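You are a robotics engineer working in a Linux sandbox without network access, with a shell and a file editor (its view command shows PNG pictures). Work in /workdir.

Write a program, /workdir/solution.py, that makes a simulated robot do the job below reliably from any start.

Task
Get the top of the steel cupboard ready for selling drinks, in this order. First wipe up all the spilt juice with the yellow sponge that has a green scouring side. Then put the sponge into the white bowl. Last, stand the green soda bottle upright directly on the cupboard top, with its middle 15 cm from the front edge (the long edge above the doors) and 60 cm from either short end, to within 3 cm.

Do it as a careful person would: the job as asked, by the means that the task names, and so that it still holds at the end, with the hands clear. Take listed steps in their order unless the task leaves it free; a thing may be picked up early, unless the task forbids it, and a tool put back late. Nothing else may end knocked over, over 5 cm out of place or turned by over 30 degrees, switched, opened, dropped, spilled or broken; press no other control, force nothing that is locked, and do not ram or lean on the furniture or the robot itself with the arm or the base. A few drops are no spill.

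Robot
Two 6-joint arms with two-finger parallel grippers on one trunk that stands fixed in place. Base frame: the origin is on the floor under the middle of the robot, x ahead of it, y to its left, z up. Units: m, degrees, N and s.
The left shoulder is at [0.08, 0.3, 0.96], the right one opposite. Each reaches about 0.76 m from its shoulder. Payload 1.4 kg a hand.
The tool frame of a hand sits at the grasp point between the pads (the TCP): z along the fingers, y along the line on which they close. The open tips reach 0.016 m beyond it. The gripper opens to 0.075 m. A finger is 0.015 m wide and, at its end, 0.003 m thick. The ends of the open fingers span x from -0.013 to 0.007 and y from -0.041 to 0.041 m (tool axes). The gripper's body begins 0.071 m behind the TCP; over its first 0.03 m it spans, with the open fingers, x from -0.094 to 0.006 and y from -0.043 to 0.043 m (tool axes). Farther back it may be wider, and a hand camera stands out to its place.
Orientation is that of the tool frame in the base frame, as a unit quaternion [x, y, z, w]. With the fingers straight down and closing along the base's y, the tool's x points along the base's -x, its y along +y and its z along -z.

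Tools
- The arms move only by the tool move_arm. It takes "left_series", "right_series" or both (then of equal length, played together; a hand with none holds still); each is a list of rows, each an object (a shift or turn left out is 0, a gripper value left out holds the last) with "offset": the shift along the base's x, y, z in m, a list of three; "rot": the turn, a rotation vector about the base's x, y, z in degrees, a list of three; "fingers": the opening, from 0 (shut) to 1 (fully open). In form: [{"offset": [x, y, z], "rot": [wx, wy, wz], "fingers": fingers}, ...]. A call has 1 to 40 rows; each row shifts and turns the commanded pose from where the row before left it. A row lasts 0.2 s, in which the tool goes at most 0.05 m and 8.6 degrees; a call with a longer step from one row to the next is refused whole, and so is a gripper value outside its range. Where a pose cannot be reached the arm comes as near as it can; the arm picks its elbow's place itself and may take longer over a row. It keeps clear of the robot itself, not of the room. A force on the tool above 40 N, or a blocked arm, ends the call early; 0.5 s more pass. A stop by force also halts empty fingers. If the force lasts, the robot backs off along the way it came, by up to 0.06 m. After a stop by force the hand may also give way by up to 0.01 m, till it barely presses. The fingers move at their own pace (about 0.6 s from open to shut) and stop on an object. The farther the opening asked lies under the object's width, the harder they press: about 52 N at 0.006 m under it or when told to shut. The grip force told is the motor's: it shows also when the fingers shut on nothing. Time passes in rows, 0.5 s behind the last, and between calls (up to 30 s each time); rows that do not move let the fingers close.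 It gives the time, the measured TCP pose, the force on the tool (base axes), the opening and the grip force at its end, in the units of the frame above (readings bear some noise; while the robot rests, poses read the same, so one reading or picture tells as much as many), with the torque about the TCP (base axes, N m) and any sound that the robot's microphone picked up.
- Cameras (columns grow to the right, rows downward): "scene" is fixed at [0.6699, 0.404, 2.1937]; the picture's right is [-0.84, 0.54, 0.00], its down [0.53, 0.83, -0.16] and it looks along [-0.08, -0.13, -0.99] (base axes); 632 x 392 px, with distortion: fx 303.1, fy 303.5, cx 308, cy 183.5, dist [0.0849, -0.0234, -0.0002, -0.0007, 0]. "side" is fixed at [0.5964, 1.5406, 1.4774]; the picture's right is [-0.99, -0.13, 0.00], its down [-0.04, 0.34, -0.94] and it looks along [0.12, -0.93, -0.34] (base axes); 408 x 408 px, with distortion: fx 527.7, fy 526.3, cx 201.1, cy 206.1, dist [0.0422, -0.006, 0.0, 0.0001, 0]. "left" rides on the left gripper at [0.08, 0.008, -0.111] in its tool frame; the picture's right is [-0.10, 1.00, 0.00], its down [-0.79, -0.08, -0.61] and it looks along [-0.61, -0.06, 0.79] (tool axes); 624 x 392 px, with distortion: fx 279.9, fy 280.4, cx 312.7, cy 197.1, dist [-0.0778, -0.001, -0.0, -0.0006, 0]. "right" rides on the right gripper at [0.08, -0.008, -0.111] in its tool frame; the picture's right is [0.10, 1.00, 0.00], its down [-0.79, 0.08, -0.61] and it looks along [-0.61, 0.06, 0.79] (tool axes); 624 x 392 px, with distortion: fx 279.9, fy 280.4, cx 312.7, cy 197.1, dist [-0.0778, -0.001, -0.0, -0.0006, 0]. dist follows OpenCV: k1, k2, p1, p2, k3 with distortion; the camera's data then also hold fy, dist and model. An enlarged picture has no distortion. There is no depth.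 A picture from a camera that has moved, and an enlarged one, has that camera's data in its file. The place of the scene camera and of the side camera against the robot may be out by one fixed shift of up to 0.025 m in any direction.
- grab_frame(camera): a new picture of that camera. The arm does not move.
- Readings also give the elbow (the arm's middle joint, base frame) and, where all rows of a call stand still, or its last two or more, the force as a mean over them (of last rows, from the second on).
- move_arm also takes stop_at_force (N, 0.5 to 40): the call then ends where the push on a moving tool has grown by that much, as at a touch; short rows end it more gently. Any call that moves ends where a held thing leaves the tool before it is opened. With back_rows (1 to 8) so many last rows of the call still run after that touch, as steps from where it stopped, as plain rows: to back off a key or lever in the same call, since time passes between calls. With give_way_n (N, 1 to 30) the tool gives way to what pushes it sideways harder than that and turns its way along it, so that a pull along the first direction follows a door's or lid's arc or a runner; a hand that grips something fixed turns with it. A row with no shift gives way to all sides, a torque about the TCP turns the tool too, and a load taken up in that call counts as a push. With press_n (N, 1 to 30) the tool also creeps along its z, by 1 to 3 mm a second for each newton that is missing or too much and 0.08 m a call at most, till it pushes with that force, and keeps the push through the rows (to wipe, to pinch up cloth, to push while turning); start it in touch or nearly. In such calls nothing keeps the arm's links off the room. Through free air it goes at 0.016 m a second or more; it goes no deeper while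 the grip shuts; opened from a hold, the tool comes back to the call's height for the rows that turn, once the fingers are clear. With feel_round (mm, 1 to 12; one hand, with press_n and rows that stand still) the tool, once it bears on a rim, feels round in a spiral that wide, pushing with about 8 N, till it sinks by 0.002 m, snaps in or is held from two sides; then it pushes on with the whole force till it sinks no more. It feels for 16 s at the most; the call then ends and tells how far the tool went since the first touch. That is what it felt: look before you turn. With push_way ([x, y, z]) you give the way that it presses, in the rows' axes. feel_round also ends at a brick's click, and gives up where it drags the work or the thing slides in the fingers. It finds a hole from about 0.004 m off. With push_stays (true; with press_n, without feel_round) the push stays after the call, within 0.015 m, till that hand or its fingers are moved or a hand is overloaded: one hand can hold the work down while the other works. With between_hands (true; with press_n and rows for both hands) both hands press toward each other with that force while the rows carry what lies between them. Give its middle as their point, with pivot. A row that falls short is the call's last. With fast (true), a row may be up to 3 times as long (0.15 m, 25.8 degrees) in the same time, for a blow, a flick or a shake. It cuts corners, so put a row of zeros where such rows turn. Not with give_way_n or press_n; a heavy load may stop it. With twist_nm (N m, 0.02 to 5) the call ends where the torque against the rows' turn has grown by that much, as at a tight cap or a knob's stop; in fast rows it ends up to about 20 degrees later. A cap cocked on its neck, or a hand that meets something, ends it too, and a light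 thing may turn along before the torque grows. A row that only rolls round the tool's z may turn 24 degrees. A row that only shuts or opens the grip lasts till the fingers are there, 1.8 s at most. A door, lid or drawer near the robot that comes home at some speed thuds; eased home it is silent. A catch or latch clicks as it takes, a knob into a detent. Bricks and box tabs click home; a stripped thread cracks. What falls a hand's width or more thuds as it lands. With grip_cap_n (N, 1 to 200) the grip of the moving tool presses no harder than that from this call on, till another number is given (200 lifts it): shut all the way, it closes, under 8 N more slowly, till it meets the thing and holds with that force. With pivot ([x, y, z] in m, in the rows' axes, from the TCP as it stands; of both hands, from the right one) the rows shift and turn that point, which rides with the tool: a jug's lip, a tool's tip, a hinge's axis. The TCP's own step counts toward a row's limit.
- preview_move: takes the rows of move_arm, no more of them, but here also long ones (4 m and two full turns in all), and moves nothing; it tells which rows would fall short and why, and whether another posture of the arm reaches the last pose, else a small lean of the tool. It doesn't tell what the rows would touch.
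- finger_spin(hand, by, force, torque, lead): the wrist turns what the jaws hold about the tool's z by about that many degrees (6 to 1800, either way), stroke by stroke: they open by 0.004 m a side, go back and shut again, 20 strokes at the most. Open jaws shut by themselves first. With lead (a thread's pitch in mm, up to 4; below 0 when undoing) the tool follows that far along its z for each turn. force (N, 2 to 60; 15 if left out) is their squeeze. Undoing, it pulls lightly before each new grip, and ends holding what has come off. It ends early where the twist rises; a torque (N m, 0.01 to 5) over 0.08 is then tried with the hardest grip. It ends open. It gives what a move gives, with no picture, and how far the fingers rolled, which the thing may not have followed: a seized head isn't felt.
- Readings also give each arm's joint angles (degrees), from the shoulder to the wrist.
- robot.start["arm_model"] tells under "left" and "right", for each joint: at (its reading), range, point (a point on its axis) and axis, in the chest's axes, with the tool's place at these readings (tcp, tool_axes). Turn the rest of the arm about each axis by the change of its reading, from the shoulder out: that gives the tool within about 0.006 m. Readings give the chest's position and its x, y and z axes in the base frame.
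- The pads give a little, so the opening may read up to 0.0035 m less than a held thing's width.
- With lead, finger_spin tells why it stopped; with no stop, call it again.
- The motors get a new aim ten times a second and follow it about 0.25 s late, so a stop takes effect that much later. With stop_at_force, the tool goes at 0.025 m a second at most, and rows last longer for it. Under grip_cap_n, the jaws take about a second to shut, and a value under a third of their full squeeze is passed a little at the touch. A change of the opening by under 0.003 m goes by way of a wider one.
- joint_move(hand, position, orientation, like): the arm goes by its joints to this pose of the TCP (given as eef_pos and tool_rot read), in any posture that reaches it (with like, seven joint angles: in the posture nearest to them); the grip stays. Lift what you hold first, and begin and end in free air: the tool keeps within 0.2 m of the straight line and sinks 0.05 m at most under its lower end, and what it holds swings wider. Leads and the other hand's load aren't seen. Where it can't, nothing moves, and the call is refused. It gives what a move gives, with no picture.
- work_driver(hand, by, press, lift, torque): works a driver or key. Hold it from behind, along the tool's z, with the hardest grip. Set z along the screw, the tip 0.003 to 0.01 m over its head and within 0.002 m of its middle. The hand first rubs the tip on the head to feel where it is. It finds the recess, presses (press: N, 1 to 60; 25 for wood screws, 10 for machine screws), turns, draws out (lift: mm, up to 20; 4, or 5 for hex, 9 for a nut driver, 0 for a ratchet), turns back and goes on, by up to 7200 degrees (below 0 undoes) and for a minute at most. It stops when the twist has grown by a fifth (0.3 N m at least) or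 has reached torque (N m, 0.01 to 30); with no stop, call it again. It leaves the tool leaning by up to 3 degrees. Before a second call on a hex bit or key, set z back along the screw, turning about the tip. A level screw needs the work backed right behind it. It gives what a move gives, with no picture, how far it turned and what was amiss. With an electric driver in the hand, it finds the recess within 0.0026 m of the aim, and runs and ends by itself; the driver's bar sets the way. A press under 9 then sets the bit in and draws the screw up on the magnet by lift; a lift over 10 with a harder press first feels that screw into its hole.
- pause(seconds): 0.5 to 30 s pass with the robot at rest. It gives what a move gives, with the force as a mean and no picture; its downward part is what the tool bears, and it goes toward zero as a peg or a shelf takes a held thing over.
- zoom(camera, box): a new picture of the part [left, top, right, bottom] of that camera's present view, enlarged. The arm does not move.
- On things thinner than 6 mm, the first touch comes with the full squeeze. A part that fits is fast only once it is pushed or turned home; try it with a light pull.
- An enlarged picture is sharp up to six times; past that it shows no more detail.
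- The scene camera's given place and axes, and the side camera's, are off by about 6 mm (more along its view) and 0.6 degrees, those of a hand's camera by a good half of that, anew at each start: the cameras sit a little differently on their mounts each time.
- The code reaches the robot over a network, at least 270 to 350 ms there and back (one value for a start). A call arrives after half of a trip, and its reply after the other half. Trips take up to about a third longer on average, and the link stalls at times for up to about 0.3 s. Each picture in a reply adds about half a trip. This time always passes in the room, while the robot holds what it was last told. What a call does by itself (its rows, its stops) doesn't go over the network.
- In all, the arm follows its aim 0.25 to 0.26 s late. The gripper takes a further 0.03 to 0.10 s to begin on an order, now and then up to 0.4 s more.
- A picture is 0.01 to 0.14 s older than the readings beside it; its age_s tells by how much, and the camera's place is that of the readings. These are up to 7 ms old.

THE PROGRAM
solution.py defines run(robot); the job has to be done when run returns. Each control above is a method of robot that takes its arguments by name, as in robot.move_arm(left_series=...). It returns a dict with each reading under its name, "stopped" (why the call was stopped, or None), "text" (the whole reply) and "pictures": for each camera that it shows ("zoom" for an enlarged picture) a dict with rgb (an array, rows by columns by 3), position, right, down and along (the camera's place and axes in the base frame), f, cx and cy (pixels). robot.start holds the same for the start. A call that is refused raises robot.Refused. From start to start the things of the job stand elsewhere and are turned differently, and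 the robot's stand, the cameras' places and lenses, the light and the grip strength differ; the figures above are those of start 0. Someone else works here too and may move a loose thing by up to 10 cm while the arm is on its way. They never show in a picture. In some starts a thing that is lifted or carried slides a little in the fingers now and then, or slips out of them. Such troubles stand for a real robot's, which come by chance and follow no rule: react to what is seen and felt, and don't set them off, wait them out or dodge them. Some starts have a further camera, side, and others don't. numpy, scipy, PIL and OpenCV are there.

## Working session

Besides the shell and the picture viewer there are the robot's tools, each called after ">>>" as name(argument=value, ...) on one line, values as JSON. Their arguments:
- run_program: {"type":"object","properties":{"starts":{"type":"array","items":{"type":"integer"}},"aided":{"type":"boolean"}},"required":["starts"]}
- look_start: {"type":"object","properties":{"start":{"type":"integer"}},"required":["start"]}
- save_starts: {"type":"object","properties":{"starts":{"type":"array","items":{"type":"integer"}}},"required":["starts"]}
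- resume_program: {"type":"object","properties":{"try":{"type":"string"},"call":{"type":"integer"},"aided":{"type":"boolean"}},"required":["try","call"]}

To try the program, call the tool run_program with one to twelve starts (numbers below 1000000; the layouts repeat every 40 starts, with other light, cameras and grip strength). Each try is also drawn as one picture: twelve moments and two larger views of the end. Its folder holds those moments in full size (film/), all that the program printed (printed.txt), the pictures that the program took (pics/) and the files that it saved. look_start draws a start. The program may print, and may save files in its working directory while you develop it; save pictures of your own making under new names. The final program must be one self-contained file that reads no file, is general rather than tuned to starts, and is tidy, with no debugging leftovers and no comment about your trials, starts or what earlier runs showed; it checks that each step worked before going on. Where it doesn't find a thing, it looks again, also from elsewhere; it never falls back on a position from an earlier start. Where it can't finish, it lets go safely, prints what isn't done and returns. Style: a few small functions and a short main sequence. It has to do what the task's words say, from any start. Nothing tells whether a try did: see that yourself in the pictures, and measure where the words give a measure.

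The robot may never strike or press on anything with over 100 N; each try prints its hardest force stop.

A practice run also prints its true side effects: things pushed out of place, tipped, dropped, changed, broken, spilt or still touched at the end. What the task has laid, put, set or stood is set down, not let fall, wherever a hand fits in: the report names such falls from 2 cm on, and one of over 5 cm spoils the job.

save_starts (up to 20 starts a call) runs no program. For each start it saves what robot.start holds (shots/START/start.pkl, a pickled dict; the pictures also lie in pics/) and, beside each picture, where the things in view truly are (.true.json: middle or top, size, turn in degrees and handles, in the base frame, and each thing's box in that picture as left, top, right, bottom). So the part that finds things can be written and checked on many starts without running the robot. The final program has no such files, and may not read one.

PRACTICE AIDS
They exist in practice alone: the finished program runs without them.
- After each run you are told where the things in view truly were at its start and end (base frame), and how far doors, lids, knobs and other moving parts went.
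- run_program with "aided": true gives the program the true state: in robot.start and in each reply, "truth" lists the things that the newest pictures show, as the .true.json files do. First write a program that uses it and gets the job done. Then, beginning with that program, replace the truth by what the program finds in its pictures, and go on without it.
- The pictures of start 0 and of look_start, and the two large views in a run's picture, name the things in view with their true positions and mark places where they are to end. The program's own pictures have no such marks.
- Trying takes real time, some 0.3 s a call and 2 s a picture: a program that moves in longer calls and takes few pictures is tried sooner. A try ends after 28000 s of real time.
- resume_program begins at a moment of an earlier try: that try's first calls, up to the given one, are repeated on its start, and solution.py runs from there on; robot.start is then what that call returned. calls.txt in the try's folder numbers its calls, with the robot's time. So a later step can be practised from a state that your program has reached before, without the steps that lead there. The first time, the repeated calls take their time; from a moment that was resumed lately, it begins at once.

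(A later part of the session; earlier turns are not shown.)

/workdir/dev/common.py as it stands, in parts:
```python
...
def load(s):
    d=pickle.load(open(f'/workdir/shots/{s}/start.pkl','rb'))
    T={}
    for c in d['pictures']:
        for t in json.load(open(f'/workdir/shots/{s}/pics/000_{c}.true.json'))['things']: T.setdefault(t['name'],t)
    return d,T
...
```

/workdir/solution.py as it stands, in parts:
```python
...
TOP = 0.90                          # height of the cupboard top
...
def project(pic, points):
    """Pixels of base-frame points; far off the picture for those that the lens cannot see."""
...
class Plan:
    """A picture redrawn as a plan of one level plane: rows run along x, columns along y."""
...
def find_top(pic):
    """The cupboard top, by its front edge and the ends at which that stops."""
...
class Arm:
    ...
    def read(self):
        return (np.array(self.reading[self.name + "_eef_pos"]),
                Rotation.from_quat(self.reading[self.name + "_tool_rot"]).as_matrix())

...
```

```bash
cd /workdir; cat src/c_fit.py src/d_arm.py
```

```text
# ---------------------------------------------------------------- the hand camera against known shapes

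COMPASS = np.array([unit(a)[:2] for a in range(0, 360, 15)])


def sponge_model(sponge):
    """The green layer of the sponge."""
    ways = np.array([unit(a)[:2] for a in range(5, 360, 10)])
    flat = np.sign(ways) * [SPONGE_LENGTH / 2 - 0.0045, SPONGE_WIDTH / 2 - 0.0045] + 0.006 * ways
    flat = flat @ [unit(sponge.heading), unit(sponge.heading + 90)]
    layer = np.vstack([flat + at(sponge.place, SPONGE_HEIGHT - depth) for depth in (0, 0.008)])
    return Model([layer], least_green=0.25, gap=1, lowest=-1.1)


def bottle_model(place):
    """The bottle's cap and its filled body, which the label parts in the picture."""
    cap = [(0.237, 0.014), (0.235, 0.0155), (0.222, 0.0155)]
    body = [(0.153, 0.029), (0.14, 0.031), (0.122, 0.0328), (0.01, 0.032)]
    return Model([np.vstack([ring(at(place, height), radius) for height, radius in rings]) for rings in (cap, body)],
                 least_green=0.1, gap=25, lowest=-0.2)


def mount_error(pic, width):
    """How far sideways of its given place a hand's camera sits, told by the inner edges of the dark fingertips."""
    x, y = np.meshgrid(np.linspace(-0.008, 0.001, 10), np.linspace(-0.011, 0.011, 89), indexing="ij")
    edges = []
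    for side in (1, -1):
        profile = brightness_at(pic, np.dstack([x, y + side * width / 2, np.full_like(x, 0.016)]), 0.8).mean(0)
        edges.append(y[0, np.argmin(side * np.gradient(profile))])
    return -np.mean(edges) if -0.005 < edges[0] - edges[1] < 0.008 else 0.0


def green_outlines(pic, model):
    smooth = cv2.GaussianBlur(pic["rgb"], (0, 0), 0.7)
    red, blue, _ = tints(smooth, smooth[..., 1] > 70)
    green = (red + blue < -0.2) & (red < -model.least_green) & (smooth[..., 1] > 20)
    green = ndimage.binary_opening(green, np.ones((3, 3))).astype(np.uint8)
    joined = cv2.morphologyEx(green, cv2.MORPH_CLOSE, np.ones((model.gap, model.gap), np.uint8))
    outlines, _ = cv2.findContours(joined, cv2.RETR_EXTERNAL, cv2.CHAIN_APPROX_NONE)
    return [outline[:, 0] for outline in outlines if len(outline) > 40]


def matching_outline(pic, outlines, shape):
    """The outline that is most like a shape in place and size, or None."""
    def extent(pixels):
        hull = cv2.convexHull(np.clip(pixels, 0, pic["rgb"].shape[1::-1]).astype(np.float32))[:, 0]
        return (hull.min(0) + hull.max(0)) / 2, np.log(cv2.contourArea(hull) + 1)

    middle, size = extent(project(pic, shape))
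    costs = [np.sum(((m - middle) / 70) ** 2) + ((s - size) / 0.6) ** 2 for m, s in map(extent, outlines)]
    return outlines[np.argmin(costs)] if costs and min(costs) < 4 else None


def fit_hand(pic, tcp, model, leeway):
    """The shift and the twist about the TCP with which the camera would see the shapes as it does, or None.

    Each shape is compared by how far it reaches across the picture in all directions.
    """
    outlines = green_outlines(pic, model)
    upward = camera_axes(pic)[2, :2] / np.linalg.norm(camera_axes(pic)[2, :2])
    seen = []
    for shape in model.shapes:
        outline = matching_outline(pic, outlines, shape)
        if outline is None:
            return None
        reach = cv2.undistortPoints(outline[:, None].astype(float), *lens(pic))[:, 0] @ COMPASS.T * pic["f"]
        at_border = ((outline < 4) | (outline > np.array(pic["rgb"].shape[1::-1]) - 5)).any(1)
        clear = (reach.max(0) > reach[at_border].max(0, initial=-1e4) + 1.5) & (COMPASS @ upward > model.lowest)
        seen.append((shape, COMPASS[clear], reach.max(0)[clear] + 0.5))

    def misfit(change):
        twist = Rotation.from_rotvec(change[3:], degrees=True).as_matrix()
        eye, axes = tcp + change[:3] + twist @ (pic["position"] - tcp), twist @ camera_axes(pic)
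        views = [((shape - eye) @ axes, ways, reach) for shape, ways, reach in seen]
        return np.concatenate([(view[:, :2] / view[:, 2:] @ ways.T).max(0) * pic["f"] - reach
                               for view, ways, reach in views])

    if sum(len(reach) for _, _, reach in seen) < 10:
        return None
    doubt, change = np.array([leeway, leeway, 0.012, 2.5, 2.5, 2.5]), np.zeros(6)
    for tolerance in (30, 5, 1):
        change = optimize.least_squares(lambda x: np.r_[np.arcsinh(misfit(x) / tolerance) * tolerance, x / doubt],
                                        change, x_scale=doubt).x
    note('fit', (change * [1000, 1000, 1000, 1, 1, 1]).round(1), 'n', len(misfit(change)), 'med', np.median(abs(misfit(change))).round(2))
    if np.median(abs(misfit(change))) > 2.5:
        return None
    return change[:3], Rotation.from_rotvec(change[3:], degrees=True).as_matrix()


# ---------------------------------------------------------------- the arms

UPPER_ARM, FOREARM, WRIST, FOREARM_KINK = 0.264, 0.25224, 0.0738, 13.76
SHOULDER_OUT, WRIST_TO_TCP = 0.02, np.array([0.044, 0.0, 0.1665])
HAND_LEVER = WRIST_TO_TCP + [0, 0, WRIST]
LOWEST_JOINTS, HIGHEST_JOINTS = np.array([-140, -85, 28, -86, -86, -115]), np.array([140, 115, 170, 86, 86, 115])
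STIFFNESS = np.array([80, 80, 80, 10, 10, 10])                  # N m per radian
STICTION = np.array([0.25, 0.75, 0.65, 0.6, 0.3, 0.3])          # degrees that each joint trails its aim


def tool(heading, pitch):
    """The axes of a hand that points along a heading, raised by pitch from straight down."""
    return Rotation.from_euler("ZY", [heading, 180 - pitch], degrees=True).as_matrix()


def turn_between(start, end):
    return Rotation.from_matrix(end @ start.T).as_rotvec(degrees=True)


def turned(axes, turn):
    return Rotation.from_rotvec(turn, degrees=True).as_matrix() @ axes


def eased(count):
    """Shares of a way that starts and ends gently."""
    return (1 - np.cos(np.linspace(0, np.pi, count + 1)[1:])) / 2


def quickening(count):
    """Shares of a way that starts gently and ends at speed."""
    return 2 * eased(2 * count)[:count]


def joints_for(base, place, axes):
    """The six joint angles for a TCP pose; with a straight elbow where it lies out of reach."""
    x, y, z = place - axes @ WRIST_TO_TCP - base
    swing = np.arctan2(y, x)
    lean, yaw, roll = (Rotation.from_euler("z", -swing) * Rotation.from_matrix(axes)).as_euler("YXZ")
    lean = (lean + np.pi / 4) % (2 * np.pi) - np.pi / 4
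    out, up = np.hypot(x, y) - SHOULDER_OUT - WRIST * np.sin(lean), z - WRIST * np.cos(lean)
    bend = np.arccos(np.clip((out ** 2 + up ** 2 - UPPER_ARM ** 2 - FOREARM ** 2) / (2 * UPPER_ARM * FOREARM), -1, 1))
    shoulder = np.arctan2(out, up) - np.arctan2(FOREARM * np.sin(bend), UPPER_ARM + FOREARM * np.cos(bend))
    elbow = bend + np.radians(FOREARM_KINK)
    return np.degrees([swing, shoulder, elbow, lean - shoulder - elbow, yaw, roll])


def pose_for(base, joints):
    swing, shoulder, elbow, wrist, yaw, roll = np.radians(joints)
    leans = np.array([shoulder, shoulder + elbow - np.radians(FOREARM_KINK), shoulder + elbow + wrist])
    links = np.array([UPPER_ARM, FOREARM, WRIST])
    axes = (Rotation.from_euler("z", swing) * Rotation.from_euler("YXZ", [leans[2], yaw, roll])).as_matrix()
    out = SHOULDER_OUT + links @ np.sin(leans)
    return base + out * unit(joints[0]) + links @ np.cos(leans) * UP + axes @ WRIST_TO_TCP, axes


def sag_per_newton(base, joints):
    """The degrees by which each joint's aim must lead to bear one newton at the TCP."""
    height = pose_for(base, joints)[0][2]
    levers = np.array([pose_for(base, joints + step)[0][2] - height for step in 0.1 * np.eye(6)]) / np.radians(0.1)
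    return np.degrees(levers / STIFFNESS)


class Arm:
    """One arm. Its poses are those of the overhead picture: the readings, shifted and twisted at the wrist."""

    def __init__(self, robot, name):
        self.robot, self.name, self.reading = robot, name, robot.start
        self.base = ARM_BASES[name]
        self.side = np.sign(self.base[1])
        self.shift, self.twist = np.zeros(3), np.eye(3)
        self.aim = self.read()
        self.load, self.trim = 0.0, np.zeros(6)
        self.holding = self.aim_unsure = False
        self.camera = carried(robot.start["pictures"][name], self.read(), (np.zeros(3), np.eye(3)))
        self.camera_error = np.array([0, mount_error(self.camera, self.width()), 0])
        self.camera["position"] = self.camera["position"] + self.camera_error

    def read(self):
        return (np.array(self.reading[self.name + "_eef_pos"]),
                Rotation.from_quat(self.reading[self.name + "_tool_rot"]).as_matrix())

    def pose(self):
        place, axes = self.read()
        return place + self.shift + (axes @ self.twist - axes) @ HAND_LEVER, axes @ self.twist

    def width(self):
        return self.reading[self.name + "_width"]

    def outward(self, place):
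        """The heading from the arm's base to a place."""
        return np.degrees(np.arctan2(place[1] - self.base[1], place[0] - self.base[0]))

    def joints(self, place, axes):
        read_axes = axes @ self.twist.T
        return joints_for(self.base, place - self.shift + (read_axes - axes) @ HAND_LEVER, read_axes)

    def reaches(self, place, axes, margin=0):
        joints = self.joints(place, axes)
        return (joints > LOWEST_JOINTS + margin).all() and (joints < HIGHEST_JOINTS - margin).all()

    def nearest_joints(self, place, axes):
        """The joint angles for a pose, drawn in toward the arm's base as far as is needed."""
        for back in np.arange(0, 0.06, 0.001):
            joints = self.joints(place - back * unit(self.outward(place)), axes)
            if joints[2] >= LOWEST_JOINTS[2]:
                return np.clip(joints, LOWEST_JOINTS, HIGHEST_JOINTS)
        raise Upset("the place is out of reach")

    def send(self, poses, fingers=None, **options):
        rows = []
        for place, axes in poses:
            offset, turn = place - self.aim[0], turn_between(self.aim[1], axes)
            parts = 1 + int(max(np.linalg.norm(offset) / 0.049, np.linalg.norm(turn) / 8.5))
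            row = {"offset": (offset / parts).tolist(), "rot": (turn / parts).tolist()}
            rows += parts * [row if fingers is None else {**row, "fingers": fingers}]
            self.aim = place, axes
        for first in range(0, len(rows), 40):
            self.reading = self.robot.move_arm(**{self.name + "_series": rows[first:first + 40]}, **options)
            self.aim_unsure |= "out of reach" in self.reading["text"]
            if self.reading["stopped"]:
                self.aim, self.load, self.aim_unsure = self.read(), 0.0, True
                raise Upset(f"the {self.name} arm stopped: {self.reading['stopped']}")
        if self.holding and self.width() < 0.015:
            self.holding = False
            raise Upset("the fingers are empty")

    def follow(self, path, fingers=None):
        """Go through rows of joint angles and load. The aims lead by what friction and the load hold back."""
        now = joints_for(self.base, *self.read())
        lead = joints_for(self.base, *self.aim) - now - self.trim - self.load * sag_per_newton(self.base, now)
        friction = np.clip(lead, -STICTION, STICTION)
        unexplained = lead - friction
        poses = []
        for share, (joints, self.load) in zip(eased(len(path)), path):
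            friction, now = np.clip(friction + 4 * (joints - now), -STICTION, STICTION), joints
            lead = friction + self.load * sag_per_newton(self.base, joints) + self.trim + (1 - share) * unexplained
            poses.append(pose_for(self.base, np.clip(joints + lead, LOWEST_JOINTS - 1.5, HIGHEST_JOINTS + 1.5)))
        self.send(poses, fingers)
        note('  move', self.name, 'rows', len(path), 'load', self.load, 'at', self.pose()[0], 'err', (1000 * (self.read()[0] - pose_for(self.base, now)[0])).round(1), 'dq', (joints_for(self.base, *self.read()) - now).round(1), 'w', self.width())

    def swing(self, place, axes, fingers=None):
        """Go to a pose by the joints, through free air."""
        start, end = joints_for(self.base, *self.read()), self.nearest_joints(place, axes)
        count = 3 + int(max(30 * np.linalg.norm(place - self.pose()[0]), np.linalg.norm(end - start) / 5.5))
        self.follow([(start + share * (end - start), 0.0) for share in eased(count)], fingers)

    def line(self, start, end):
        """The joint angles along the straight line between two poses, and the degrees gone up to each."""
        turn = turn_between(start[1], end[1])
        joints = np.array([self.nearest_joints(start[0] + share * (end[0] - start[0]), turned(start[1], share * turn))
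                           for share in np.linspace(0, 1, 16)])
        return joints, np.r_[0, np.cumsum(np.linalg.norm(np.diff(joints, axis=0), axis=1) + 1e-6)]

    def slide_through(self, legs):
        """Go in straight lines, in one call. Each leg is a pose, the load at its end and its rows' shares of the way.

        The joints, not the hand, start and stop gently: a jolt sets the stretched arm swinging.
        """
        path, start, start_load = [], self.pose(), self.load
        for end, load, shares in legs:
            joints, gone = self.line(start, end)
            path += [(np.array([np.interp(share * gone[-1], gone, joint) for joint in joints.T]),
                      start_load + share * (load - start_load)) for share in shares]
            start, start_load = end, load
        self.follow(path)

    def slide(self, place, axes=None, speed=0.1, load=0.0):
        """Go to a pose in a straight line. The load is a weight to bear, or below zero a push down."""
        start = self.pose()
        end = place, start[1] if axes is None else axes
        count = max(7.5 * np.linalg.norm(place - start[0]) / speed, self.line(start, end)[1][-1] / 3.5)
        self.slide_through([(end, load, eased(2 + int(count + 1.2 * abs(load - self.load))))])

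    def settle(self, place, axes, within=0.003):
        """Trim the aims till the free hand rests at a pose."""
        goal = self.nearest_joints(place, axes)
        for _ in range(3):
            if np.linalg.norm(pose_for(self.base, goal)[0] - self.read()[0]) < within:
                return
            self.trim = np.clip(self.trim + 0.5 * (goal - joints_for(self.base, *self.read())), -1.5, 1.5)
            self.slide(place, axes, speed=0.05)

    def grip(self, opening, **options):
        self.send([self.aim] * 2, opening, **options)

    def wait(self, seconds):
        self.send([self.aim] * int(seconds / 0.2))

    def picture(self):
        """The hand camera's picture, with the place and axes that the camera has as last seen."""
        pic = self.robot.grab_frame(camera=self.name)["pictures"][self.name]
        place, axes = self.pose()
        return carried(pic, self.read(), (place + axes @ self.camera_error, axes))

    def align(self, model, leeway):
        """Learn from the hand's picture how the hand really stands to a thing; returns by how much that changed."""
        place, axes = self.pose()
        fit = fit_hand(self.picture(), place, model, leeway)
        if fit is None or np.linalg.norm(fit[0][:2]) > 0.015 + 2 * leeway:
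            raise Upset("the thing is not where it was")
        self.twist = self.twist @ axes.T @ fit[1] @ axes
        self.shift = self.shift + place + fit[0] - self.pose()[0]
        note('  aligned', (1000 * self.shift).round(1), turn_between(np.eye(3), self.twist).round(1))
        return np.linalg.norm(fit[0])

    def home_in(self, pose, model, within):
        """Come to rest at a pose before a thing, as the hand's camera sees it."""
        for _ in range(3):
            self.slide(*pose)
            self.confirm_aim()
            self.settle(*pose)
            if self.align(model, 0.006) < within:
                return

    def confirm_aim(self):
        """In free air, tell the robot the aim outright if a move was stopped or fell short."""
        if self.aim_unsure:
            with suppress(self.robot.Refused):
                self.reading = self.robot.joint_move(hand=self.name, position=self.aim[0].tolist(),
                                                     orientation=Rotation.from_matrix(self.aim[1]).as_quat().tolist(),
                                                     like=self.reading[self.name + "_joint angles"])
                self.aim_unsure = False

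    def rest(self):
        """Draw back in front of the cupboard, out of the overhead camera's way."""
        self.shift, self.twist, self.trim = np.zeros(3), np.eye(3), np.zeros(6)
        self.swing(np.array([0.33, 0.35 * self.side, 1.03]), tool(0, 30))
        self.confirm_aim()
```

```bash
cd /workdir; cat src/e_job.py; cat src/z_dev.py; cat build.sh
```

```text
# ---------------------------------------------------------------- looking round

class Workplace:
    """The arms, the cameras and the cupboard top."""

    def __init__(self, robot):
        self.robot = robot
        self.arms = self.left, self.right = Arm(robot, "left"), Arm(robot, "right")
        self.top = None

    def overhead(self):
        return self.robot.grab_frame(camera="scene")["pictures"]["scene"]

    def close_up(self, place, radius):
        pic = self.robot.start["pictures"]["scene"]
        pixels = np.clip(project(pic, ring(at(place, 0.03), radius)), 0, pic["rgb"].shape[1::-1])
        box = [int(v) for v in (*pixels.min(0), *pixels.max(0))]
        return self.robot.zoom(camera="scene", box=box)["pictures"]["zoom"]

    def views(self):
        """Pictures of the top, each from somewhere else."""
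        yield self.overhead()
        yield self.overhead()
        for arm in self.arms:
            if not arm.holding:
                for heading in (0, -30 * arm.side):
                    arm.swing(np.array([0.36, 0.25 * arm.side, 1.13]), tool(heading, 28))
                    pic = arm.picture()
                    arm.rest()
                    yield pic
        if "side" in self.robot.start["pictures"]:
            yield self.robot.grab_frame(camera="side")["pictures"]["side"]

    def find(self, name, finder):
        for pic in self.views():
            found = finder(pic, self.top) if self.top else finder(pic)
            if found is not None:
                note('found', name, found if name != 'juice' else (found.mean(0), len(found)))
                return found
        raise GiveUp(f"I cannot find the {name}")


def attempts(step, work, count=6):
    """Run a step till it tells that it is done; after an upset, let go, draw back and begin it again."""
    for _ in range(count):
        try:
            if step():
                return
        except Upset as upset:
            print("Trying again:", upset)
            withdraw(work)
    raise GiveUp("it did not work in several attempts")


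def withdraw(work):
    """Set down what the hands hold, let go and draw back."""
    for arm in work.arms:
        place, axes = arm.pose()
        if place[0] > 0.37:
            down, arm.holding = 0.025 * (arm.holding and arm.width() > 0.015), False
            with suppress(Upset):
                arm.slide(place - down * UP, speed=0.04)
            with suppress(Upset):
                arm.grip(1)
            with suppress(Upset):
                arm.slide(place - 0.08 * unit(arm.outward(place)) + 0.04 * UP)
            arm.rest()


# ---------------------------------------------------------------- the sponge

STEEP = Hold(51, 0.022, 0.025)      # the hold for wiping
BOWL_PITCH = 72                     # the flattest at which the hand's camera clears the top beside the bowl
CARRY_HEIGHT = 0.025


def sponge_pose(place, heading, up=0.0, hold=STEEP):
    """The hand's pose at the rear of a sponge whose underside is so far up over a place."""
    return at(place, hold.height + up) - hold.back * unit(heading), tool(heading, hold.pitch)


def before_sponge(place, heading, up):
    """The hand's pose on the slanting way down to a sponge."""
    return sponge_pose(at(place, 0) - 0.4 * up * unit(heading), heading, up)


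def lengthwise(arm, sponge):
    """The heading along the sponge that points away from the arm."""
    outward = arm.outward(sponge.place)
    return outward + (sponge.heading - outward + 90) % 180 - 90


def can_take(arm, place, heading):
    return all(arm.reaches(*before_sponge(place, heading, up)) for up in (0, 0.04))


def free_place(work, pic, wish, farthest):
    """The spot of bare steel with room for the sponge that lies nearest to the wish."""
    plan = plan_of_top(pic, 0, work.top)
    taken = (plan.red + plan.blue > 0.2) | (plan.blue > 0.3) | ~plan.on(work.top, 0.005)
    bowl = find_bowl(pic, work.top)
    if bowl is not None:
        taken |= plan.within(bowl, BOWL_RADIUS + 0.01)
    room = ndimage.distance_transform_edt(~ndimage.binary_opening(taken, iterations=2)) * plan.step
    beyond = np.maximum(np.hypot(plan.x - work.left.base[0], plan.y - work.left.base[1]) - farthest, 0)
    return plan.peak(4 * np.minimum(room, 0.065) - 4 * beyond - np.hypot(plan.x - wish[0], plan.y - wish[1]))[0]


def turn_sponge(arm, sponge, goal):
    """With the fingertips on its back, draw the sponge to the goal and turn it to point at the arm."""
    def tips(place, heading, up=0.0):
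        return at(place, SPONGE_HEIGHT + 0.009 + up) - 0.013 * unit(heading), tool(heading, pitch)

    pitch = np.interp(apart(sponge.place - arm.shift[:2], arm.base), [0.6, 0.67], [46, 56])
    outward = arm.outward(sponge.place)
    off = lengthwise(arm, sponge) - arm.outward(goal)
    turn = -np.sign(off) * np.clip(abs(off) - 10, 0, 65)
    headings = [outward - share * turn for share in (0.5, 0.4, 0.3, 0.2, 0.1)]
    heading = next((h for h in headings if arm.reaches(*tips(sponge.place, h, 0.03), 4)), outward)
    while abs(turn) > 5 and not arm.reaches(*tips(goal, heading + turn), 2):
        turn *= 0.9
    note('turn', turn, 'from', heading, 'to', goal)
    arm.swing(*tips(sponge.place, heading, 0.03), fingers=0.5)
    arm.align(sponge_model(sponge), 0.006)
    arm.slide(*tips(sponge.place, heading, 0.01))
    arm.slide(*tips(sponge.place, heading), load=-3.0)
    arm.slide(*tips(goal, heading + turn), speed=0.05, load=-3.0)
    arm.slide(*tips(goal, heading + turn, 0.05))
    arm.grip(1)


def pinch(arm, place, heading, hold):
    """Grip the sponge and lift it. Fingers that sink in far have caught only its upper edge, and go lower."""
    for lower in (0, 0.004, 0.008):
        arm.home_in(before_sponge(place, heading, 0.04), sponge_model(Sponge(place, heading)), 0.0025)
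        arm.slide(*sponge_pose(place, heading, -lower, hold), speed=0.05)
        arm.settle(*sponge_pose(place, heading, -lower, hold), within=0.004)
        mark('before grip')
        arm.grip(0, grip_cap_n=10)
        note('pinched', arm.width())
        arm.holding = arm.width() > 0.039
        if arm.holding:
            arm.slide(arm.pose()[0] + 0.033 * UP, speed=0.06)
            mark('lifted')
            return
        arm.grip(1)
    raise Upset("the fingers get no hold of the sponge")


def take_sponge(work):
    """Take the sponge by its long sides. One that lies awkwardly is only turned; returns whether it is held."""
    arm = work.left
    sponge = work.find("sponge", find_sponge)
    heading, nearer = lengthwise(arm, sponge), free_place(work, work.overhead(), sponge.place, 0.55)
    handy = can_take(arm, sponge.place, heading)
    arm.swing(*before_sponge(sponge.place, heading if handy else arm.outward(sponge.place), 0.07), fingers=1)
    arm.align(sponge_model(sponge), 0.015)
    if not (handy and can_take(arm, sponge.place, heading)):
        turn_sponge(arm, sponge, nearer)
        arm.rest()
        return False
    pinch(arm, sponge.place, heading, STEEP)
    return True


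def carry(arm, place, bowl):
    """Bring the held sponge low over a place, passing in front of the bowl."""
    start = arm.pose()[0]
    start = start + STEEP.back * unit(arm.outward(start))
    stops = [place]
    if min(apart(point, bowl) for point in np.linspace(start[:2], place[:2], 12)) < BOWL_RADIUS + 0.06:
        radius = apart(bowl, arm.base) - BOWL_RADIUS - 0.065
        stops = [arm.base + min(radius, apart(end, arm.base)) * unit(arm.outward(end)) for end in (start, place)] + stops
    arm.slide(at(arm.pose()[0], STEEP.height + CARRY_HEIGHT))
    for stop in stops:
        arm.slide(*sponge_pose(stop, arm.outward(stop), CARRY_HEIGHT), speed=0.15)


def sponge_offset(arm, pic, hold):
    """How far the far end of the held sponge is seen from where it should be; zero if it is hidden."""
    place, axes = arm.pose()
    along = axes @ tool(0, hold.pitch)[0]
    end = place + (hold.back + SPONGE_LENGTH / 2) * along + (SPONGE_HEIGHT - hold.height) * UP
    plan = Plan(pic, end[2] - TOP, end, 0.1, 0.001)
    parts = blobs((greenness(plan.red, plan.blue) > 0.2) & plan.seen & plan.within(end, 0.07), 500)
    if not parts:
        return np.zeros(3)
    heading = np.degrees(np.arctan2(along[1], along[0]))
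    ways = np.array([unit(heading), unit(heading + 90)])
    ahead, aside = ways[:, :2] @ (plan.points(max(parts, key=np.sum)) - end[:2]).T
    tip = np.percentile(ahead, 98)
    right, left = np.percentile(aside[ahead > tip - 0.02], [2, 98])
    note('track', round(1000 * tip), round(500 * (left + right)), 'width', round(1000 * (left - right)))
    return [tip, (left + right) / 2] @ ways if left - right > SPONGE_WIDTH - 0.015 else np.zeros(3)


def track_sponge(work, hold):
    """Correct the left hand's place by the sponge that it holds, once that is seen to stay put."""
    for _ in range(3):
        pic = work.overhead()
        offset = sponge_offset(work.left, pic, hold)
        work.left.shift = work.left.shift + offset
        if np.linalg.norm(offset) < 0.008:
            break
        work.left.wait(1.0)
    return pic


def wipe(work, juice, bowl):
    """Draw the sponge sideways over the juice, row by row."""
    arm = work.left
    middle = juice.mean(0)
    heading = arm.outward(middle)
    ways = np.array([unit(heading)[:2], unit(heading + 90)[:2]])
    ahead, aside = ((juice - middle) @ ways.T).T
    spare = SPONGE_LENGTH / 2 - 0.02
    rows = sorted([ahead.min() + spare, ahead.max() - spare])
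    sides = [aside.max() + 0.015, aside.min() - 0.015]

    def spot(row, side):
        place = middle + np.array([row, side]) @ ways
        while apart(place + (SPONGE_LENGTH / 2) * ways[0], bowl) < BOWL_RADIUS + 0.005:
            place = place - 0.003 * ways[0]
        return place

    start = spot(rows[0], sides[0] + 0.03)
    carry(arm, start, bowl)
    track_sponge(work, STEEP)
    arm.slide(*sponge_pose(start, heading, 0.003))
    arm.slide(*sponge_pose(start, heading, 0), load=-2.0)
    mark('pressing')
    for row, side in ((0, 1), (1, 1), (1, 0), (0, 0)):
        arm.slide(*sponge_pose(spot(rows[row], sides[side]), heading, 0), speed=0.07, load=-2.0)
        mark('stroke')


def parking_place(work):
    """A free spot for the sponge at the front edge, left of the middle."""
    return free_place(work, work.overhead(), (work.top.front + 0.07, work.top.middle + 0.19), 0.6)


def wipe_up(work):
    """Wipe till no juice is to be seen."""
    juice = work.find("juice", find_juice)
    middle = juice.mean(0)

    def step():
        nonlocal juice
        if not work.left.holding and not take_sponge(work):
            return False
        bowl = work.find("bowl", find_bowl)
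        wipe(work, juice, bowl)
        carry(work.left, parking_place(work), bowl)
        plan = Plan(work.close_up(middle, 0.15), 0, middle, 0.13, 0.001)
        left_over = ndimage.binary_opening(juice_mask(plan, work.top) & plan.within(middle, 0.1), iterations=2)
        note('left over', left_over.sum())
        if left_over.sum() > 15:
            juice = plan.points(left_over)
        return left_over.sum() <= 15

    attempts(step, work, 10)


def flatten_grip(arm, place, hold):
    """Lay the sponge down and take it again with a flat hand, which reaches farther into the bowl.

    This is done at the front edge, where the hand's camera can hang below the top.
    """
    heading = arm.outward(place)
    arm.slide(*sponge_pose(place, heading, 0), speed=0.05, load=-1.0)
    arm.holding = False
    arm.grip(1)
    mark('laid')
    pinch(arm, place, heading, hold)


def bowl_pose(arm, bowl, back, up=0.0, pitch=BOWL_PITCH):
    heading = arm.outward(bowl)
    return at(bowl, BOWL_HEIGHT - 0.002 + up) - back * unit(heading), tool(heading, pitch)


def lay_in_bowl(work, bowl, hold):
    arm = work.left
    arm.slide(at(arm.pose()[0], BOWL_HEIGHT + 0.06))
    for before in (0.1, 0.0, 0.0):
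        arm.slide(*bowl_pose(arm, bowl, hold.back + before, 0.06, hold.pitch), speed=0.15)
        seen = find_bowl(track_sponge(work, hold), work.top, near=bowl)
        note('bowl', seen)
        if seen is not None and apart(seen, bowl) > 0.013:
            bowl = seen
        elif not before:
            break
    arm.slide(*bowl_pose(arm, bowl, hold.back), speed=0.03)
    mark('in bowl')
    arm.holding = False
    for opening in (0.7, 0.85, 1.0):
        arm.grip(opening)
    mark('released')
    arm.slide(*bowl_pose(arm, bowl, hold.back + 0.03, 0.06, hold.pitch))
    arm.rest()


def stow_sponge(work):
    """Lay the sponge into the bowl, till it is seen there. For a far bowl it is held nearer to its end."""
    arm = work.left

    def step():
        if not arm.holding:
            if sponge_in_bowl(work):
                return True
            if not take_sponge(work):
                return False
        bowl, place = work.find("bowl", find_bowl), parking_place(work)
        if apart(place, arm.pose()[0]) > STEEP.back + 0.02:
            carry(arm, place, bowl)
        backs = (back for back in (0.024, 0.029, 0.034) if arm.reaches(*bowl_pose(arm, bowl, back + 0.01)))
        hold = Hold(84, next(backs, 0.039), 0.021)
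        note('hold', hold)
        flatten_grip(arm, place, hold)
        try:
            lay_in_bowl(work, bowl, hold)
        finally:
            if arm.holding:
                for up in (0.1, 0.025):
                    arm.slide(*sponge_pose(place, arm.outward(place), up, hold))
        return False

    attempts(step, work, 8)


def sponge_in_bowl(work):
    bowl = work.find("bowl", find_bowl)
    plan = Plan(work.close_up(bowl, 0.15), 0.05, bowl, 0.13)
    sponge = sponge_colours(plan) & plan.seen
    inside = (sponge & plan.within(bowl, BOWL_RADIUS)).sum() * plan.step ** 2
    outside = (sponge & plan.within(bowl, BOWL_RADIUS + 0.03)).sum() * plan.step ** 2 - inside
    note('in bowl', inside, outside)
    return inside > 0.4 * SPONGE_LENGTH * SPONGE_WIDTH and outside < 0.15 * inside


# ---------------------------------------------------------------- the bottle

WAIST = Hold(76, -0.008, 0.085)
BOTTLE_CLEARANCE, LOADED_REACH = 0.022, 0.69


def bottle_pose(arm, place, back=0.0, up=0.0):
    heading = arm.outward(place)
    return at(place, WAIST.height + up) - (WAIST.back + back) * unit(heading), tool(heading, WAIST.pitch)


def take_bottle(arm, place):
    """Grip the bottle at its waist; higher if it leans, lest the camera touch the top. Returns by how much."""
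    arm.swing(*bottle_pose(arm, place, 0.13, 0.04), fingers=1)
    arm.align(bottle_model(place), 0.015)
    arm.home_in(bottle_pose(arm, place, 0.09, 0.035), bottle_model(place), 0.006)
    higher = np.interp(np.linalg.norm(turn_between(np.eye(3), arm.twist)), [7, 13], [0, 0.02])
    arm.slide(*bottle_pose(arm, place, 0.05, higher), speed=0.05)
    arm.settle(*bottle_pose(arm, place, 0.05, higher))
    arm.slide(*bottle_pose(arm, place, 0, higher), speed=0.05)
    mark('before grip')
    arm.grip(0, grip_cap_n=200)
    mark('gripped')
    arm.holding = True
    return higher


def label_view(arm):
    """The near side of the held bottle, unrolled: a row for each millimetre, from just over the fingers down."""
    down, angle = np.meshgrid(np.arange(-0.016, 0.08, 0.001), np.radians(np.arange(-44, 45, 2)), indexing="ij")
    points = np.dstack([WAIST.back - BOTTLE_RADIUS * np.cos(angle), BOTTLE_RADIUS * np.sin(angle), -down])
    view = brightness_at({**arm.camera, "rgb": arm.picture()["rgb"]}, points @ tool(0, WAIST.pitch), 1.5)
    return view - cv2.GaussianBlur(view, (0, 0), 5)


def slid_down(arm, first_view):
    """How far the bottle has slid down in the fingers since a view of its label."""
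    likeness = cv2.matchTemplate(label_view(arm), first_view[4:40, 7:-7], cv2.TM_CCOEFF_NORMED).max(1)
    note('slid', likeness.argmax() - 4, 'likeness', round(float(likeness.max()), 2))
    if likeness.max() < 0.4 or likeness.argmax() > 46 or arm.width() < 0.045:
        raise Upset("the bottle has slipped")
    return 0.001 * (likeness.argmax() - 4)


def move_bottle(arm, place, goal, higher):
    """Carry the bottle low, set it down and let go.

    It leaves its plate in short stages, and is raised anew wherever it has slid, so that it drags nothing along.
    The loaded arm trails its aim far and would count as blocked when idle, so those stages end at speed.
    """
    def leg(spot, shares):
        return bottle_pose(arm, spot, up=higher + slid + BOTTLE_CLEARANCE), BOTTLE_WEIGHT, shares

    stages = [place + 0.032 * k * (goal - place) / apart(place, goal) for k in range(5)]
    stages = stages if apart(place, goal) > 0.14 else []
    first_view, slid = label_view(arm), 0.0
    legs = [(arm.pose(), BOTTLE_WEIGHT, eased(8))]
    while stages:
        place = stages[0]
        arm.slide_through([*legs, leg(place, quickening(4))])
        mark('borne')
        before, slid, legs = slid, max(slid, slid_down(arm, first_view)), []
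        if slid - before < 0.008:
            stages, legs = stages[1:], [leg(place, eased(5))]
    down = [(bottle_pose(arm, goal, up=higher + slid - 0.004), load, eased(7)) for load in (BOTTLE_WEIGHT, 0.0)]
    arm.slide_through([*legs, leg(place, eased(5)), leg(goal, eased(12)), *down])
    mark('unloaded')
    arm.holding = False
    arm.grip(0.85)
    arm.grip(1)
    mark('open')
    arm.slide(arm.pose()[0] - 0.1 * unit(arm.outward(goal)), speed=0.06)
    mark('back')
    arm.rest()


def stand_bottle(work):
    """Stand the bottle at its place, by way of a spot that both arms reach if need be, till it is seen there."""
    goal = np.array([work.top.front - EDGE_ROUNDING + GOAL_FROM_FRONT, work.top.middle])
    between = np.array([work.top.front + 0.08, np.clip(0, goal[1] - 0.05, goal[1] + 0.05)])

    def too_far(arm):
        return apart(goal, arm.base) > LOADED_REACH

    def step():
        place = work.find("bottle", find_bottle)
        note('bottle off', (1000 * (place - goal)).round(1))
        if apart(place, goal) < 0.014:
            return True
        arm = min(work.arms, key=lambda arm: apart(place, arm.base) + 0.05 * too_far(arm))
        move_bottle(arm, place, between if too_far(arm) else goal, take_bottle(arm, place))
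        return False

    attempts(step, work, 10)


# ---------------------------------------------------------------- the job

def run(robot):
    work = Workplace(robot)
    steps = [(wipe_up, "wiping up the juice"), (stow_sponge, "putting the sponge into the bowl"),
             (stand_bottle, "standing the bottle at its place")]
    try:
        for arm in work.arms:
            arm.slide(arm.pose()[0] + [-0.02, 0, 0.08], speed=0.2)
            arm.rest()
        work.top = work.find("cupboard top", find_top)
        while steps:
            steps[0][0](work)
            steps.pop(0)
        print("The job is done.")
    except (GiveUp, Upset, robot.Refused) as trouble:
        print(f"Not done: {'; '.join(words for _, words in steps)} ({trouble}).")
        with suppress(Upset, robot.Refused):
            withdraw(work)


# ---- development wrapper
import sys, pickle, traceback
np.set_printoptions(precision=4, suppress=True, linewidth=220)
_real_run, _LOG, _ST = run, [], {}
def note(*a): print(*a)
def _truth(names=('sponge', 'soda bottle', 'cereal bowl')):
    T = {t['name']: t for t in _ST['r'].get('truth', [])}; o = []
    for n in names:
        if n in T:
            t = T[n]; o.append(f"{n[:6]} {t['centre']}" + (f" tilt {t['tilt']}" if t.get('tilt') else '') + (f" foot {t['foot_top_z'][0]}" if n == 'soda bottle' else ''))
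            if n == 'sponge' and 'corners' in t:
                c = np.array(t['corners']); e = max([c[1]-c[0]+c[2]-c[3], c[2]-c[1]+c[3]-c[0]], key=lambda v: np.linalg.norm(v[:2]))
                o[-1] += f" yaw {np.degrees(np.arctan2(e[1], e[0])) % 180:.0f}"
    return ' | '.join(o)
def mark(tag):
    print('MARK', tag, 't', _ST['r'].get('t'), 'call', _ST['n'], _truth())
    if tag in SNAP and 'side' in _ST['robot'].start['pictures']:
        p = _ST['robot'].start['pictures']['side']; c = np.array(_ST['r'][_ST['hand'] + '_eef_pos'])
        uv = np.clip(project(p, c + 0.14 * np.r_[np.eye(3), -np.eye(3)]), 0, p['rgb'].shape[1::-1])
        try: _ST['robot'].zoom(camera='side', box=[int(v) for v in (*uv.min(0), *uv.max(0))])
        except Exception as e: print('snap failed', e)
class _Rec:
    def __init__(s, robot): s._r = robot; s.start = robot.start; s.Refused = robot.Refused
    def __getattr__(s, name):
        def call(**kw):
            r = getattr(s._r, name)(**kw); _ST['n'] += 1
            if 't' in r: _ST['r'] = r
            if name == 'move_arm': _ST['hand'] = 'left' if 'left_series' in kw else 'right'
            if name in ('grab_frame', 'zoom'): _LOG.append(('pic', r, kw, _ST['r'], kw['camera']))
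            else: _LOG.append((name, r, kw))
            if r.get('stopped') or any('reach' in k or 'sound' in k or 'hear' in k for k in r):
                print('!!', {k: v for k, v in r.items() if not k.startswith(('left_', 'right_', 'chest', 'truth', 'text', 'pictures'))}, _truth())
            return r
        return call
def run(robot):
    sys.stdout = open('out.txt', 'w'); rec = _Rec(robot); _ST.update(r=robot.start, n=0, robot=rec); _LOG.append(('start', robot.start, None))
    try: mark('start'); _real_run(rec); mark('end')
    except Exception: traceback.print_exc(file=sys.stdout)
    finally:
        pickle.dump(_LOG, open('log.pkl', 'wb')); sys.stdout.flush(); sys.stdout = sys.__stdout__
        for l in open('out.txt'):
            if l.startswith(('Trying', 'Not done', 'The job', 'Traceback')): print(l.rstrip()[:150])
SNAP = ()
#!/bin/bash
cd /workdir
if [ "$1" = final ]; then cat src/[a-e]_*.py | grep -vE '^\s*(note|mark)\(' > solution.py
else cat src/[a-e]_*.py src/z_dev.py > solution.py; [ -n "$1" ] && echo "$1" >> solution.py; fi
python3 -m py_compile solution.py && wc -l solution.py
```

```bash
cd /workdir; ls runs/042_start2007 runs/042_start2007/pics | head -60; cat dev/b3.py; ls shots | wc -l; ls shots/0
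```

```text
runs/042_start2007:
calls.txt
film
film.png
log.pkl
out.txt
pics
printed.txt
solution.py

runs/042_start2007/pics:
000_left.json
000_left.png
000_right.json
000_right.png
000_scene.json
000_scene.png
000_side.json
000_side.png
007_scene.json
007_scene.png
008_scene.json
008_scene.png
009_scene.json
009_scene.png
010_scene.json
010_scene.png
012_left.json
012_left.png
015_left.json
015_left.png
020_scene.json
020_scene.png
023_scene.json
023_scene.png
032_scene.json
032_scene.png
036_zoom.json
036_zoom.png
037_scene.json
037_scene.png
038_scene.json
038_scene.png
043_left.json
043_left.png
053_scene.json
053_scene.png
055_scene.json
055_scene.png
064_scene.json
064_scene.png
065_zoom.json
065_zoom.png
066_scene.json
066_scene.png
068_right.json
068_right.png
071_right.json
071_right.png
076_right.json
import pickle,sys,numpy as np
from multiprocessing import Pool
src=open('/workdir/solution.py').read(); S={}; exec(src,S); globals().update(S); S['note']=lambda *a:None
D=pickle.load(open('bowls.pkl','rb'))
def mean_over(layer, weights): return signal.fftconvolve(layer, weights / abs(weights).sum(), "same").real
def grad(b,s): return sum(way * ndimage.gaussian_filter(b, s, order=order) for way, order in ((1, (1, 0)), (1j, (0, 1))))
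V={'h5_2_12':lambda b:(grad(b,.8)-.8*grad(b,2),.012),'h6_15':lambda b:(grad(b,.6)-.8*grad(b,2),.015),'h6_25':lambda b:(grad(b,.6)-.7*grad(b,2.5),.025),'old':lambda b:(grad(b,.8),.015),'t30':lambda b:(grad(b,.8),.03),
   'hp2_8':lambda b:(grad(b,.8)-grad(b,2),.008),'hp15_6':lambda b:(grad(b,.7)-grad(b,1.5),.006)}
def one(o):
    name,kind,pic,top,b,_=o; top=Top(*top)
    plan = plan_of_top(pic, BOWL_HEIGHT, top)
    hiding = ndimage.binary_opening(sponge_colours(plan) | (plan.bright < -0.8), iterations=2)
    clear = plan.seen & ~plan.grown(hiding, 0.009)
    dx, dy = plan.offsets(BOWL_RADIUS + 0.01)
    rim = np.exp(-0.5 * ((np.hypot(dx, dy) - BOWL_RADIUS) / 0.0025) ** 2)
    inside = (abs(np.hypot(dx, dy) - BOWL_RADIUS + 0.01) < 0.004) * 1.0
    coloured = clear & ((abs(plan.red) > 0.13) | (abs(plan.blue) > 0.13))
    region = plan.within(ARM_BASES["left"], 0.9) if kind in('free','full') else plan.within(b, 0.115)
    ok=(mean_over(coloured * 1.0, inside) < 0.5) * plan.on(top, 0) * region
    den=np.maximum(mean_over(clear * 1.0, rim), 0.7); R={}
    for k,f in V.items():
        slope,t=f(plan.bright)
        edges = slope ** 2 / (abs(slope) ** 2 + t ** 2) * clear
        sc=mean_over(edges, rim * np.exp(-2j * np.arctan2(dy, dx))) / den*ok
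        p,s=plan.peak(sc*plan.within(b,0.013)); R[k]=(s,(sc*~plan.within(b,0.025)).max(),np.linalg.norm(plan.peak(sc)[0]-b))
    return name,kind,R
if __name__=='__main__':
    res=Pool(2).map(one,D)
    for k in V:
        for kind in('free','full','near','over'):
            a=np.array([r[2][k] for r in res if r[1]==kind]); w=[r[0] for r in res if r[1]==kind][np.argmin(a[:,0]/a[:,1])]
            print(f'{k:7s} {kind} n={len(a)} true min {a[:,0].min():.2f} med {np.median(a[:,0]):.2f} | false max {a[:,1].max():.2f} | ratio min {(a[:,0]/a[:,1]).min():.2f} ({w}) p5 {np.percentile(a[:,0]/a[:,1],5):.2f} | err p95 {1000*np.percentile(a[:,2],95):.1f} max {1000*a[:,2].max():.0f}')
60
pics
start.pkl
```

```bash
cd /workdir/dev; cat > t1.py <<'E'
import pickle,sys,numpy as np,cv2
src=open('/workdir/solution.py').read(); S={}; exec(src,S); globals().update(S); S['note']=lambda *a:None
L=pickle.load(open('../runs/042_start2007/log.pkl','rb'))
pic=[e for e in L if e[0]=='pic'][0][1]['pictures']['scene']
im=cv2.resize(pic['rgb'],None,fx=2,fy=2,interpolation=cv2.INTER_CUBIC)
plan = Plan(pic, 0, (0.70, 0.1), (0.40, 0.9))
px=project(pic,np.dstack([plan.x,plan.y,np.full_like(plan.x,TOP)])).astype(np.float32)
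pl=cv2.remap(pic['rgb'],px[...,0],px[...,1],cv2.INTER_CUBIC)
pl=cv2.resize(pl,(1264,int(400*1264/900)))
cv2.imwrite('/workdir/dev/v.png',np.vstack([im,pl])[...,::-1])
print(find_top(pic)); print([t for t in L[0][1]['truth']])
E
python3 t1.py | cut -c1-1500
```

```text
Top(front=np.float64(0.44713140564354487), middle=np.float64(-0.01699999999999935))
[{'name': 'sponge', 'centre': [0.61, 0.17, 0.916], 'corners': [[0.57, 0.206, 0.903], [0.561, 0.147, 0.903], [0.65, 0.134, 0.917], [0.659, 0.193, 0.903]], 'top_z': 0.932}, {'name': 'cereal bowl', 'centre': [0.754, 0.145, 0.934], 'size': [0.15, 0.148, 0.068], 'yaw': -93.0, 'tilt': 0, 'foot_top_z': [0.9, 0.968]}, {'name': 'soda bottle', 'centre': [0.57, -0.2, 1.02], 'size': [0.066, 0.066, 0.233], 'yaw': 0.0, 'tilt': 0, 'foot_top_z': [0.904, 1.137]}, {'name': 'steel cupboard top', 'top': [0.742, 0.05, 0.9], 'size': [1.19, 0.576], 'yaw': -90.0}, {'name': 'plastic plate', 'centre': [0.57, -0.2, 0.906], 'size': [0.156, 0.152, 0.013], 'yaw': 0.0, 'tilt': 0, 'foot_top_z': [0.9, 0.913]}, {'name': 'dish cloth', 'centre': [0.651, 0.469, 0.901], 'corners': [[0.799, 0.619, 0.903], [0.496, 0.628, 0.901], [0.493, 0.325, 0.902], [0.797, 0.317, 0.901]], 'top_z': 0.903}, {'name': 'lid', 'centre': [0.57, -0.2, 1.132], 'size': [0.032, 0.032, 0.016], 'yaw': 0.0, 'tilt': 0, 'foot_top_z': [1.124, 1.14]}, {'name': 'urn tap lever', 'centre': [0.703, -0.33, 1.073], 'handles': [[0.703, -0.33, 1.086]], 'moves': 'turns', 'axis': [0.0, -1.0, 0.0], 'pivot': [0.703, -0.33, 1.048], 'now': 0.0, 'shut_open': [0.0, 60.0]}, {'name': 'urn heat dial', 'centre': [0.75, -0.27, 0.951], 'handles': [[0.752, -0.271, 0.951]], 'moves': 'turns', 'axis': [-0.88, 0.48, 0.0], 'pivot': [0.759, -0.275, 0.951], 'now': 180.0, 'shut_open': [180.0, 0.0]}, {'name': 'left steel cupboard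 sliding door', 'centre': [0.492, 0.316, 0.528], 
```

View /workdir/dev/v.png

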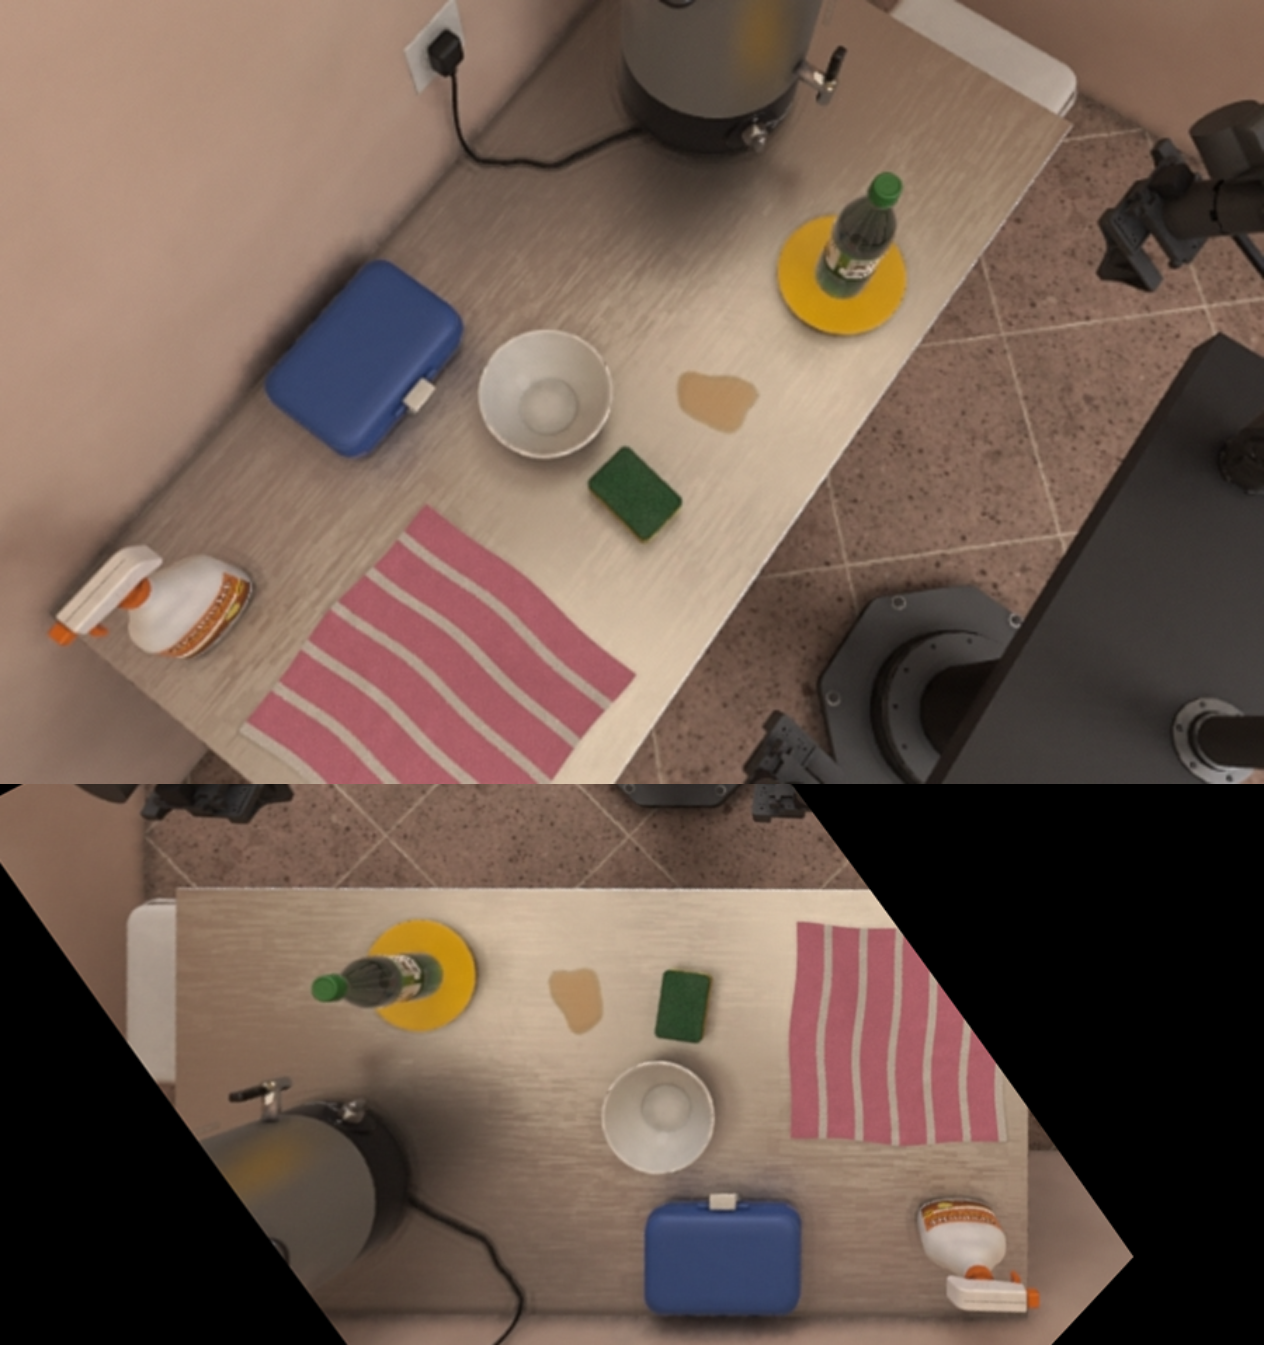

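>>> save_starts(starts=[3000,3001,3002,3003,3004,3005,3006,3007,3008,3009,3010,3011,3012,3013,3014,3015,3016,3017,3018,3019])

```text
shots/3000: start.pkl, pics/000_scene.true.json, pics/000_right.true.json, pics/000_left.true.json, pics/000_side.true.json
shots/3001: start.pkl, pics/000_scene.true.json, pics/000_right.true.json, pics/000_left.true.json, pics/000_side.true.json
shots/3002: start.pkl, pics/000_scene.true.json, pics/000_right.true.json, pics/000_left.true.json, pics/000_side.true.json
shots/3003: start.pkl, pics/000_scene.true.json, pics/000_right.true.json, pics/000_left.true.json, pics/000_side.true.json
shots/3004: start.pkl, pics/000_scene.true.json, pics/000_right.true.json, pics/000_left.true.json, pics/000_side.true.json
shots/3005: start.pkl, pics/000_scene.true.json, pics/000_right.true.json, pics/000_left.true.json, pics/000_side.true.json
shots/3006: start.pkl, pics/000_scene.true.json, pics/000_right.true.json, pics/000_left.true.json, pics/000_side.true.json
shots/3007: start.pkl, pics/000_scene.true.json, pics/000_right.true.json, pics/000_left.true.json, pics/000_side.true.json
shots/3008: start.pkl, pics/000_scene.true.json, pics/000_right.true.json, pics/000_left.true.json, pics/000_side.true.json
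shots/3009: start.pkl, pics/000_scene.true.json, pics/000_right.true.json, pics/000_left.true.json, pics/000_side.true.json
shots/3010: start.pkl, pics/000_scene.true.json, pics/000_right.true.json, pics/000_left.true.json, pics/000_side.true.json
shots/3011: start.pkl, pics/000_scene.true.json, pics/000_right.true.json, pics/000_left.true.json, pics/000_side.true.json
shots/3012: start.pkl, pics/000_scene.true.json, pics/000_right.true.json, pics/000_left.true.json, pics/000_side.true.json
shots/3013: start.pkl, pics/000_scene.true.json, pics/000_right.true.json, pics/000_left.true.json, pics/000_side.true.json
shots/3014: start.pkl, pics/000_scene.true.json, pics/000_right.true.json, pics/000_left.true.json, pics/000_side.true.json
shots/3015: start.pkl, pics/000_scene.true.json, pics/000_right.true.json, pics/000_left.true.json, pics/000_side.true.json
shots/3016: start.pkl, pics/000_scene.true.json, pics/000_right.true.json, pics/000_left.true.json, pics/000_side.true.json
shots/3017: start.pkl, pics/000_scene.true.json, pics/000_right.true.json, pics/000_left.true.json, pics/000_side.true.json
shots/3018: start.pkl, pics/000_scene.true.json, pics/000_right.true.json, pics/000_left.true.json, pics/000_side.true.json
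shots/3019: start.pkl, pics/000_scene.true.json, pics/000_right.true.json, pics/000_left.true.json, pics/000_side.true.json
```

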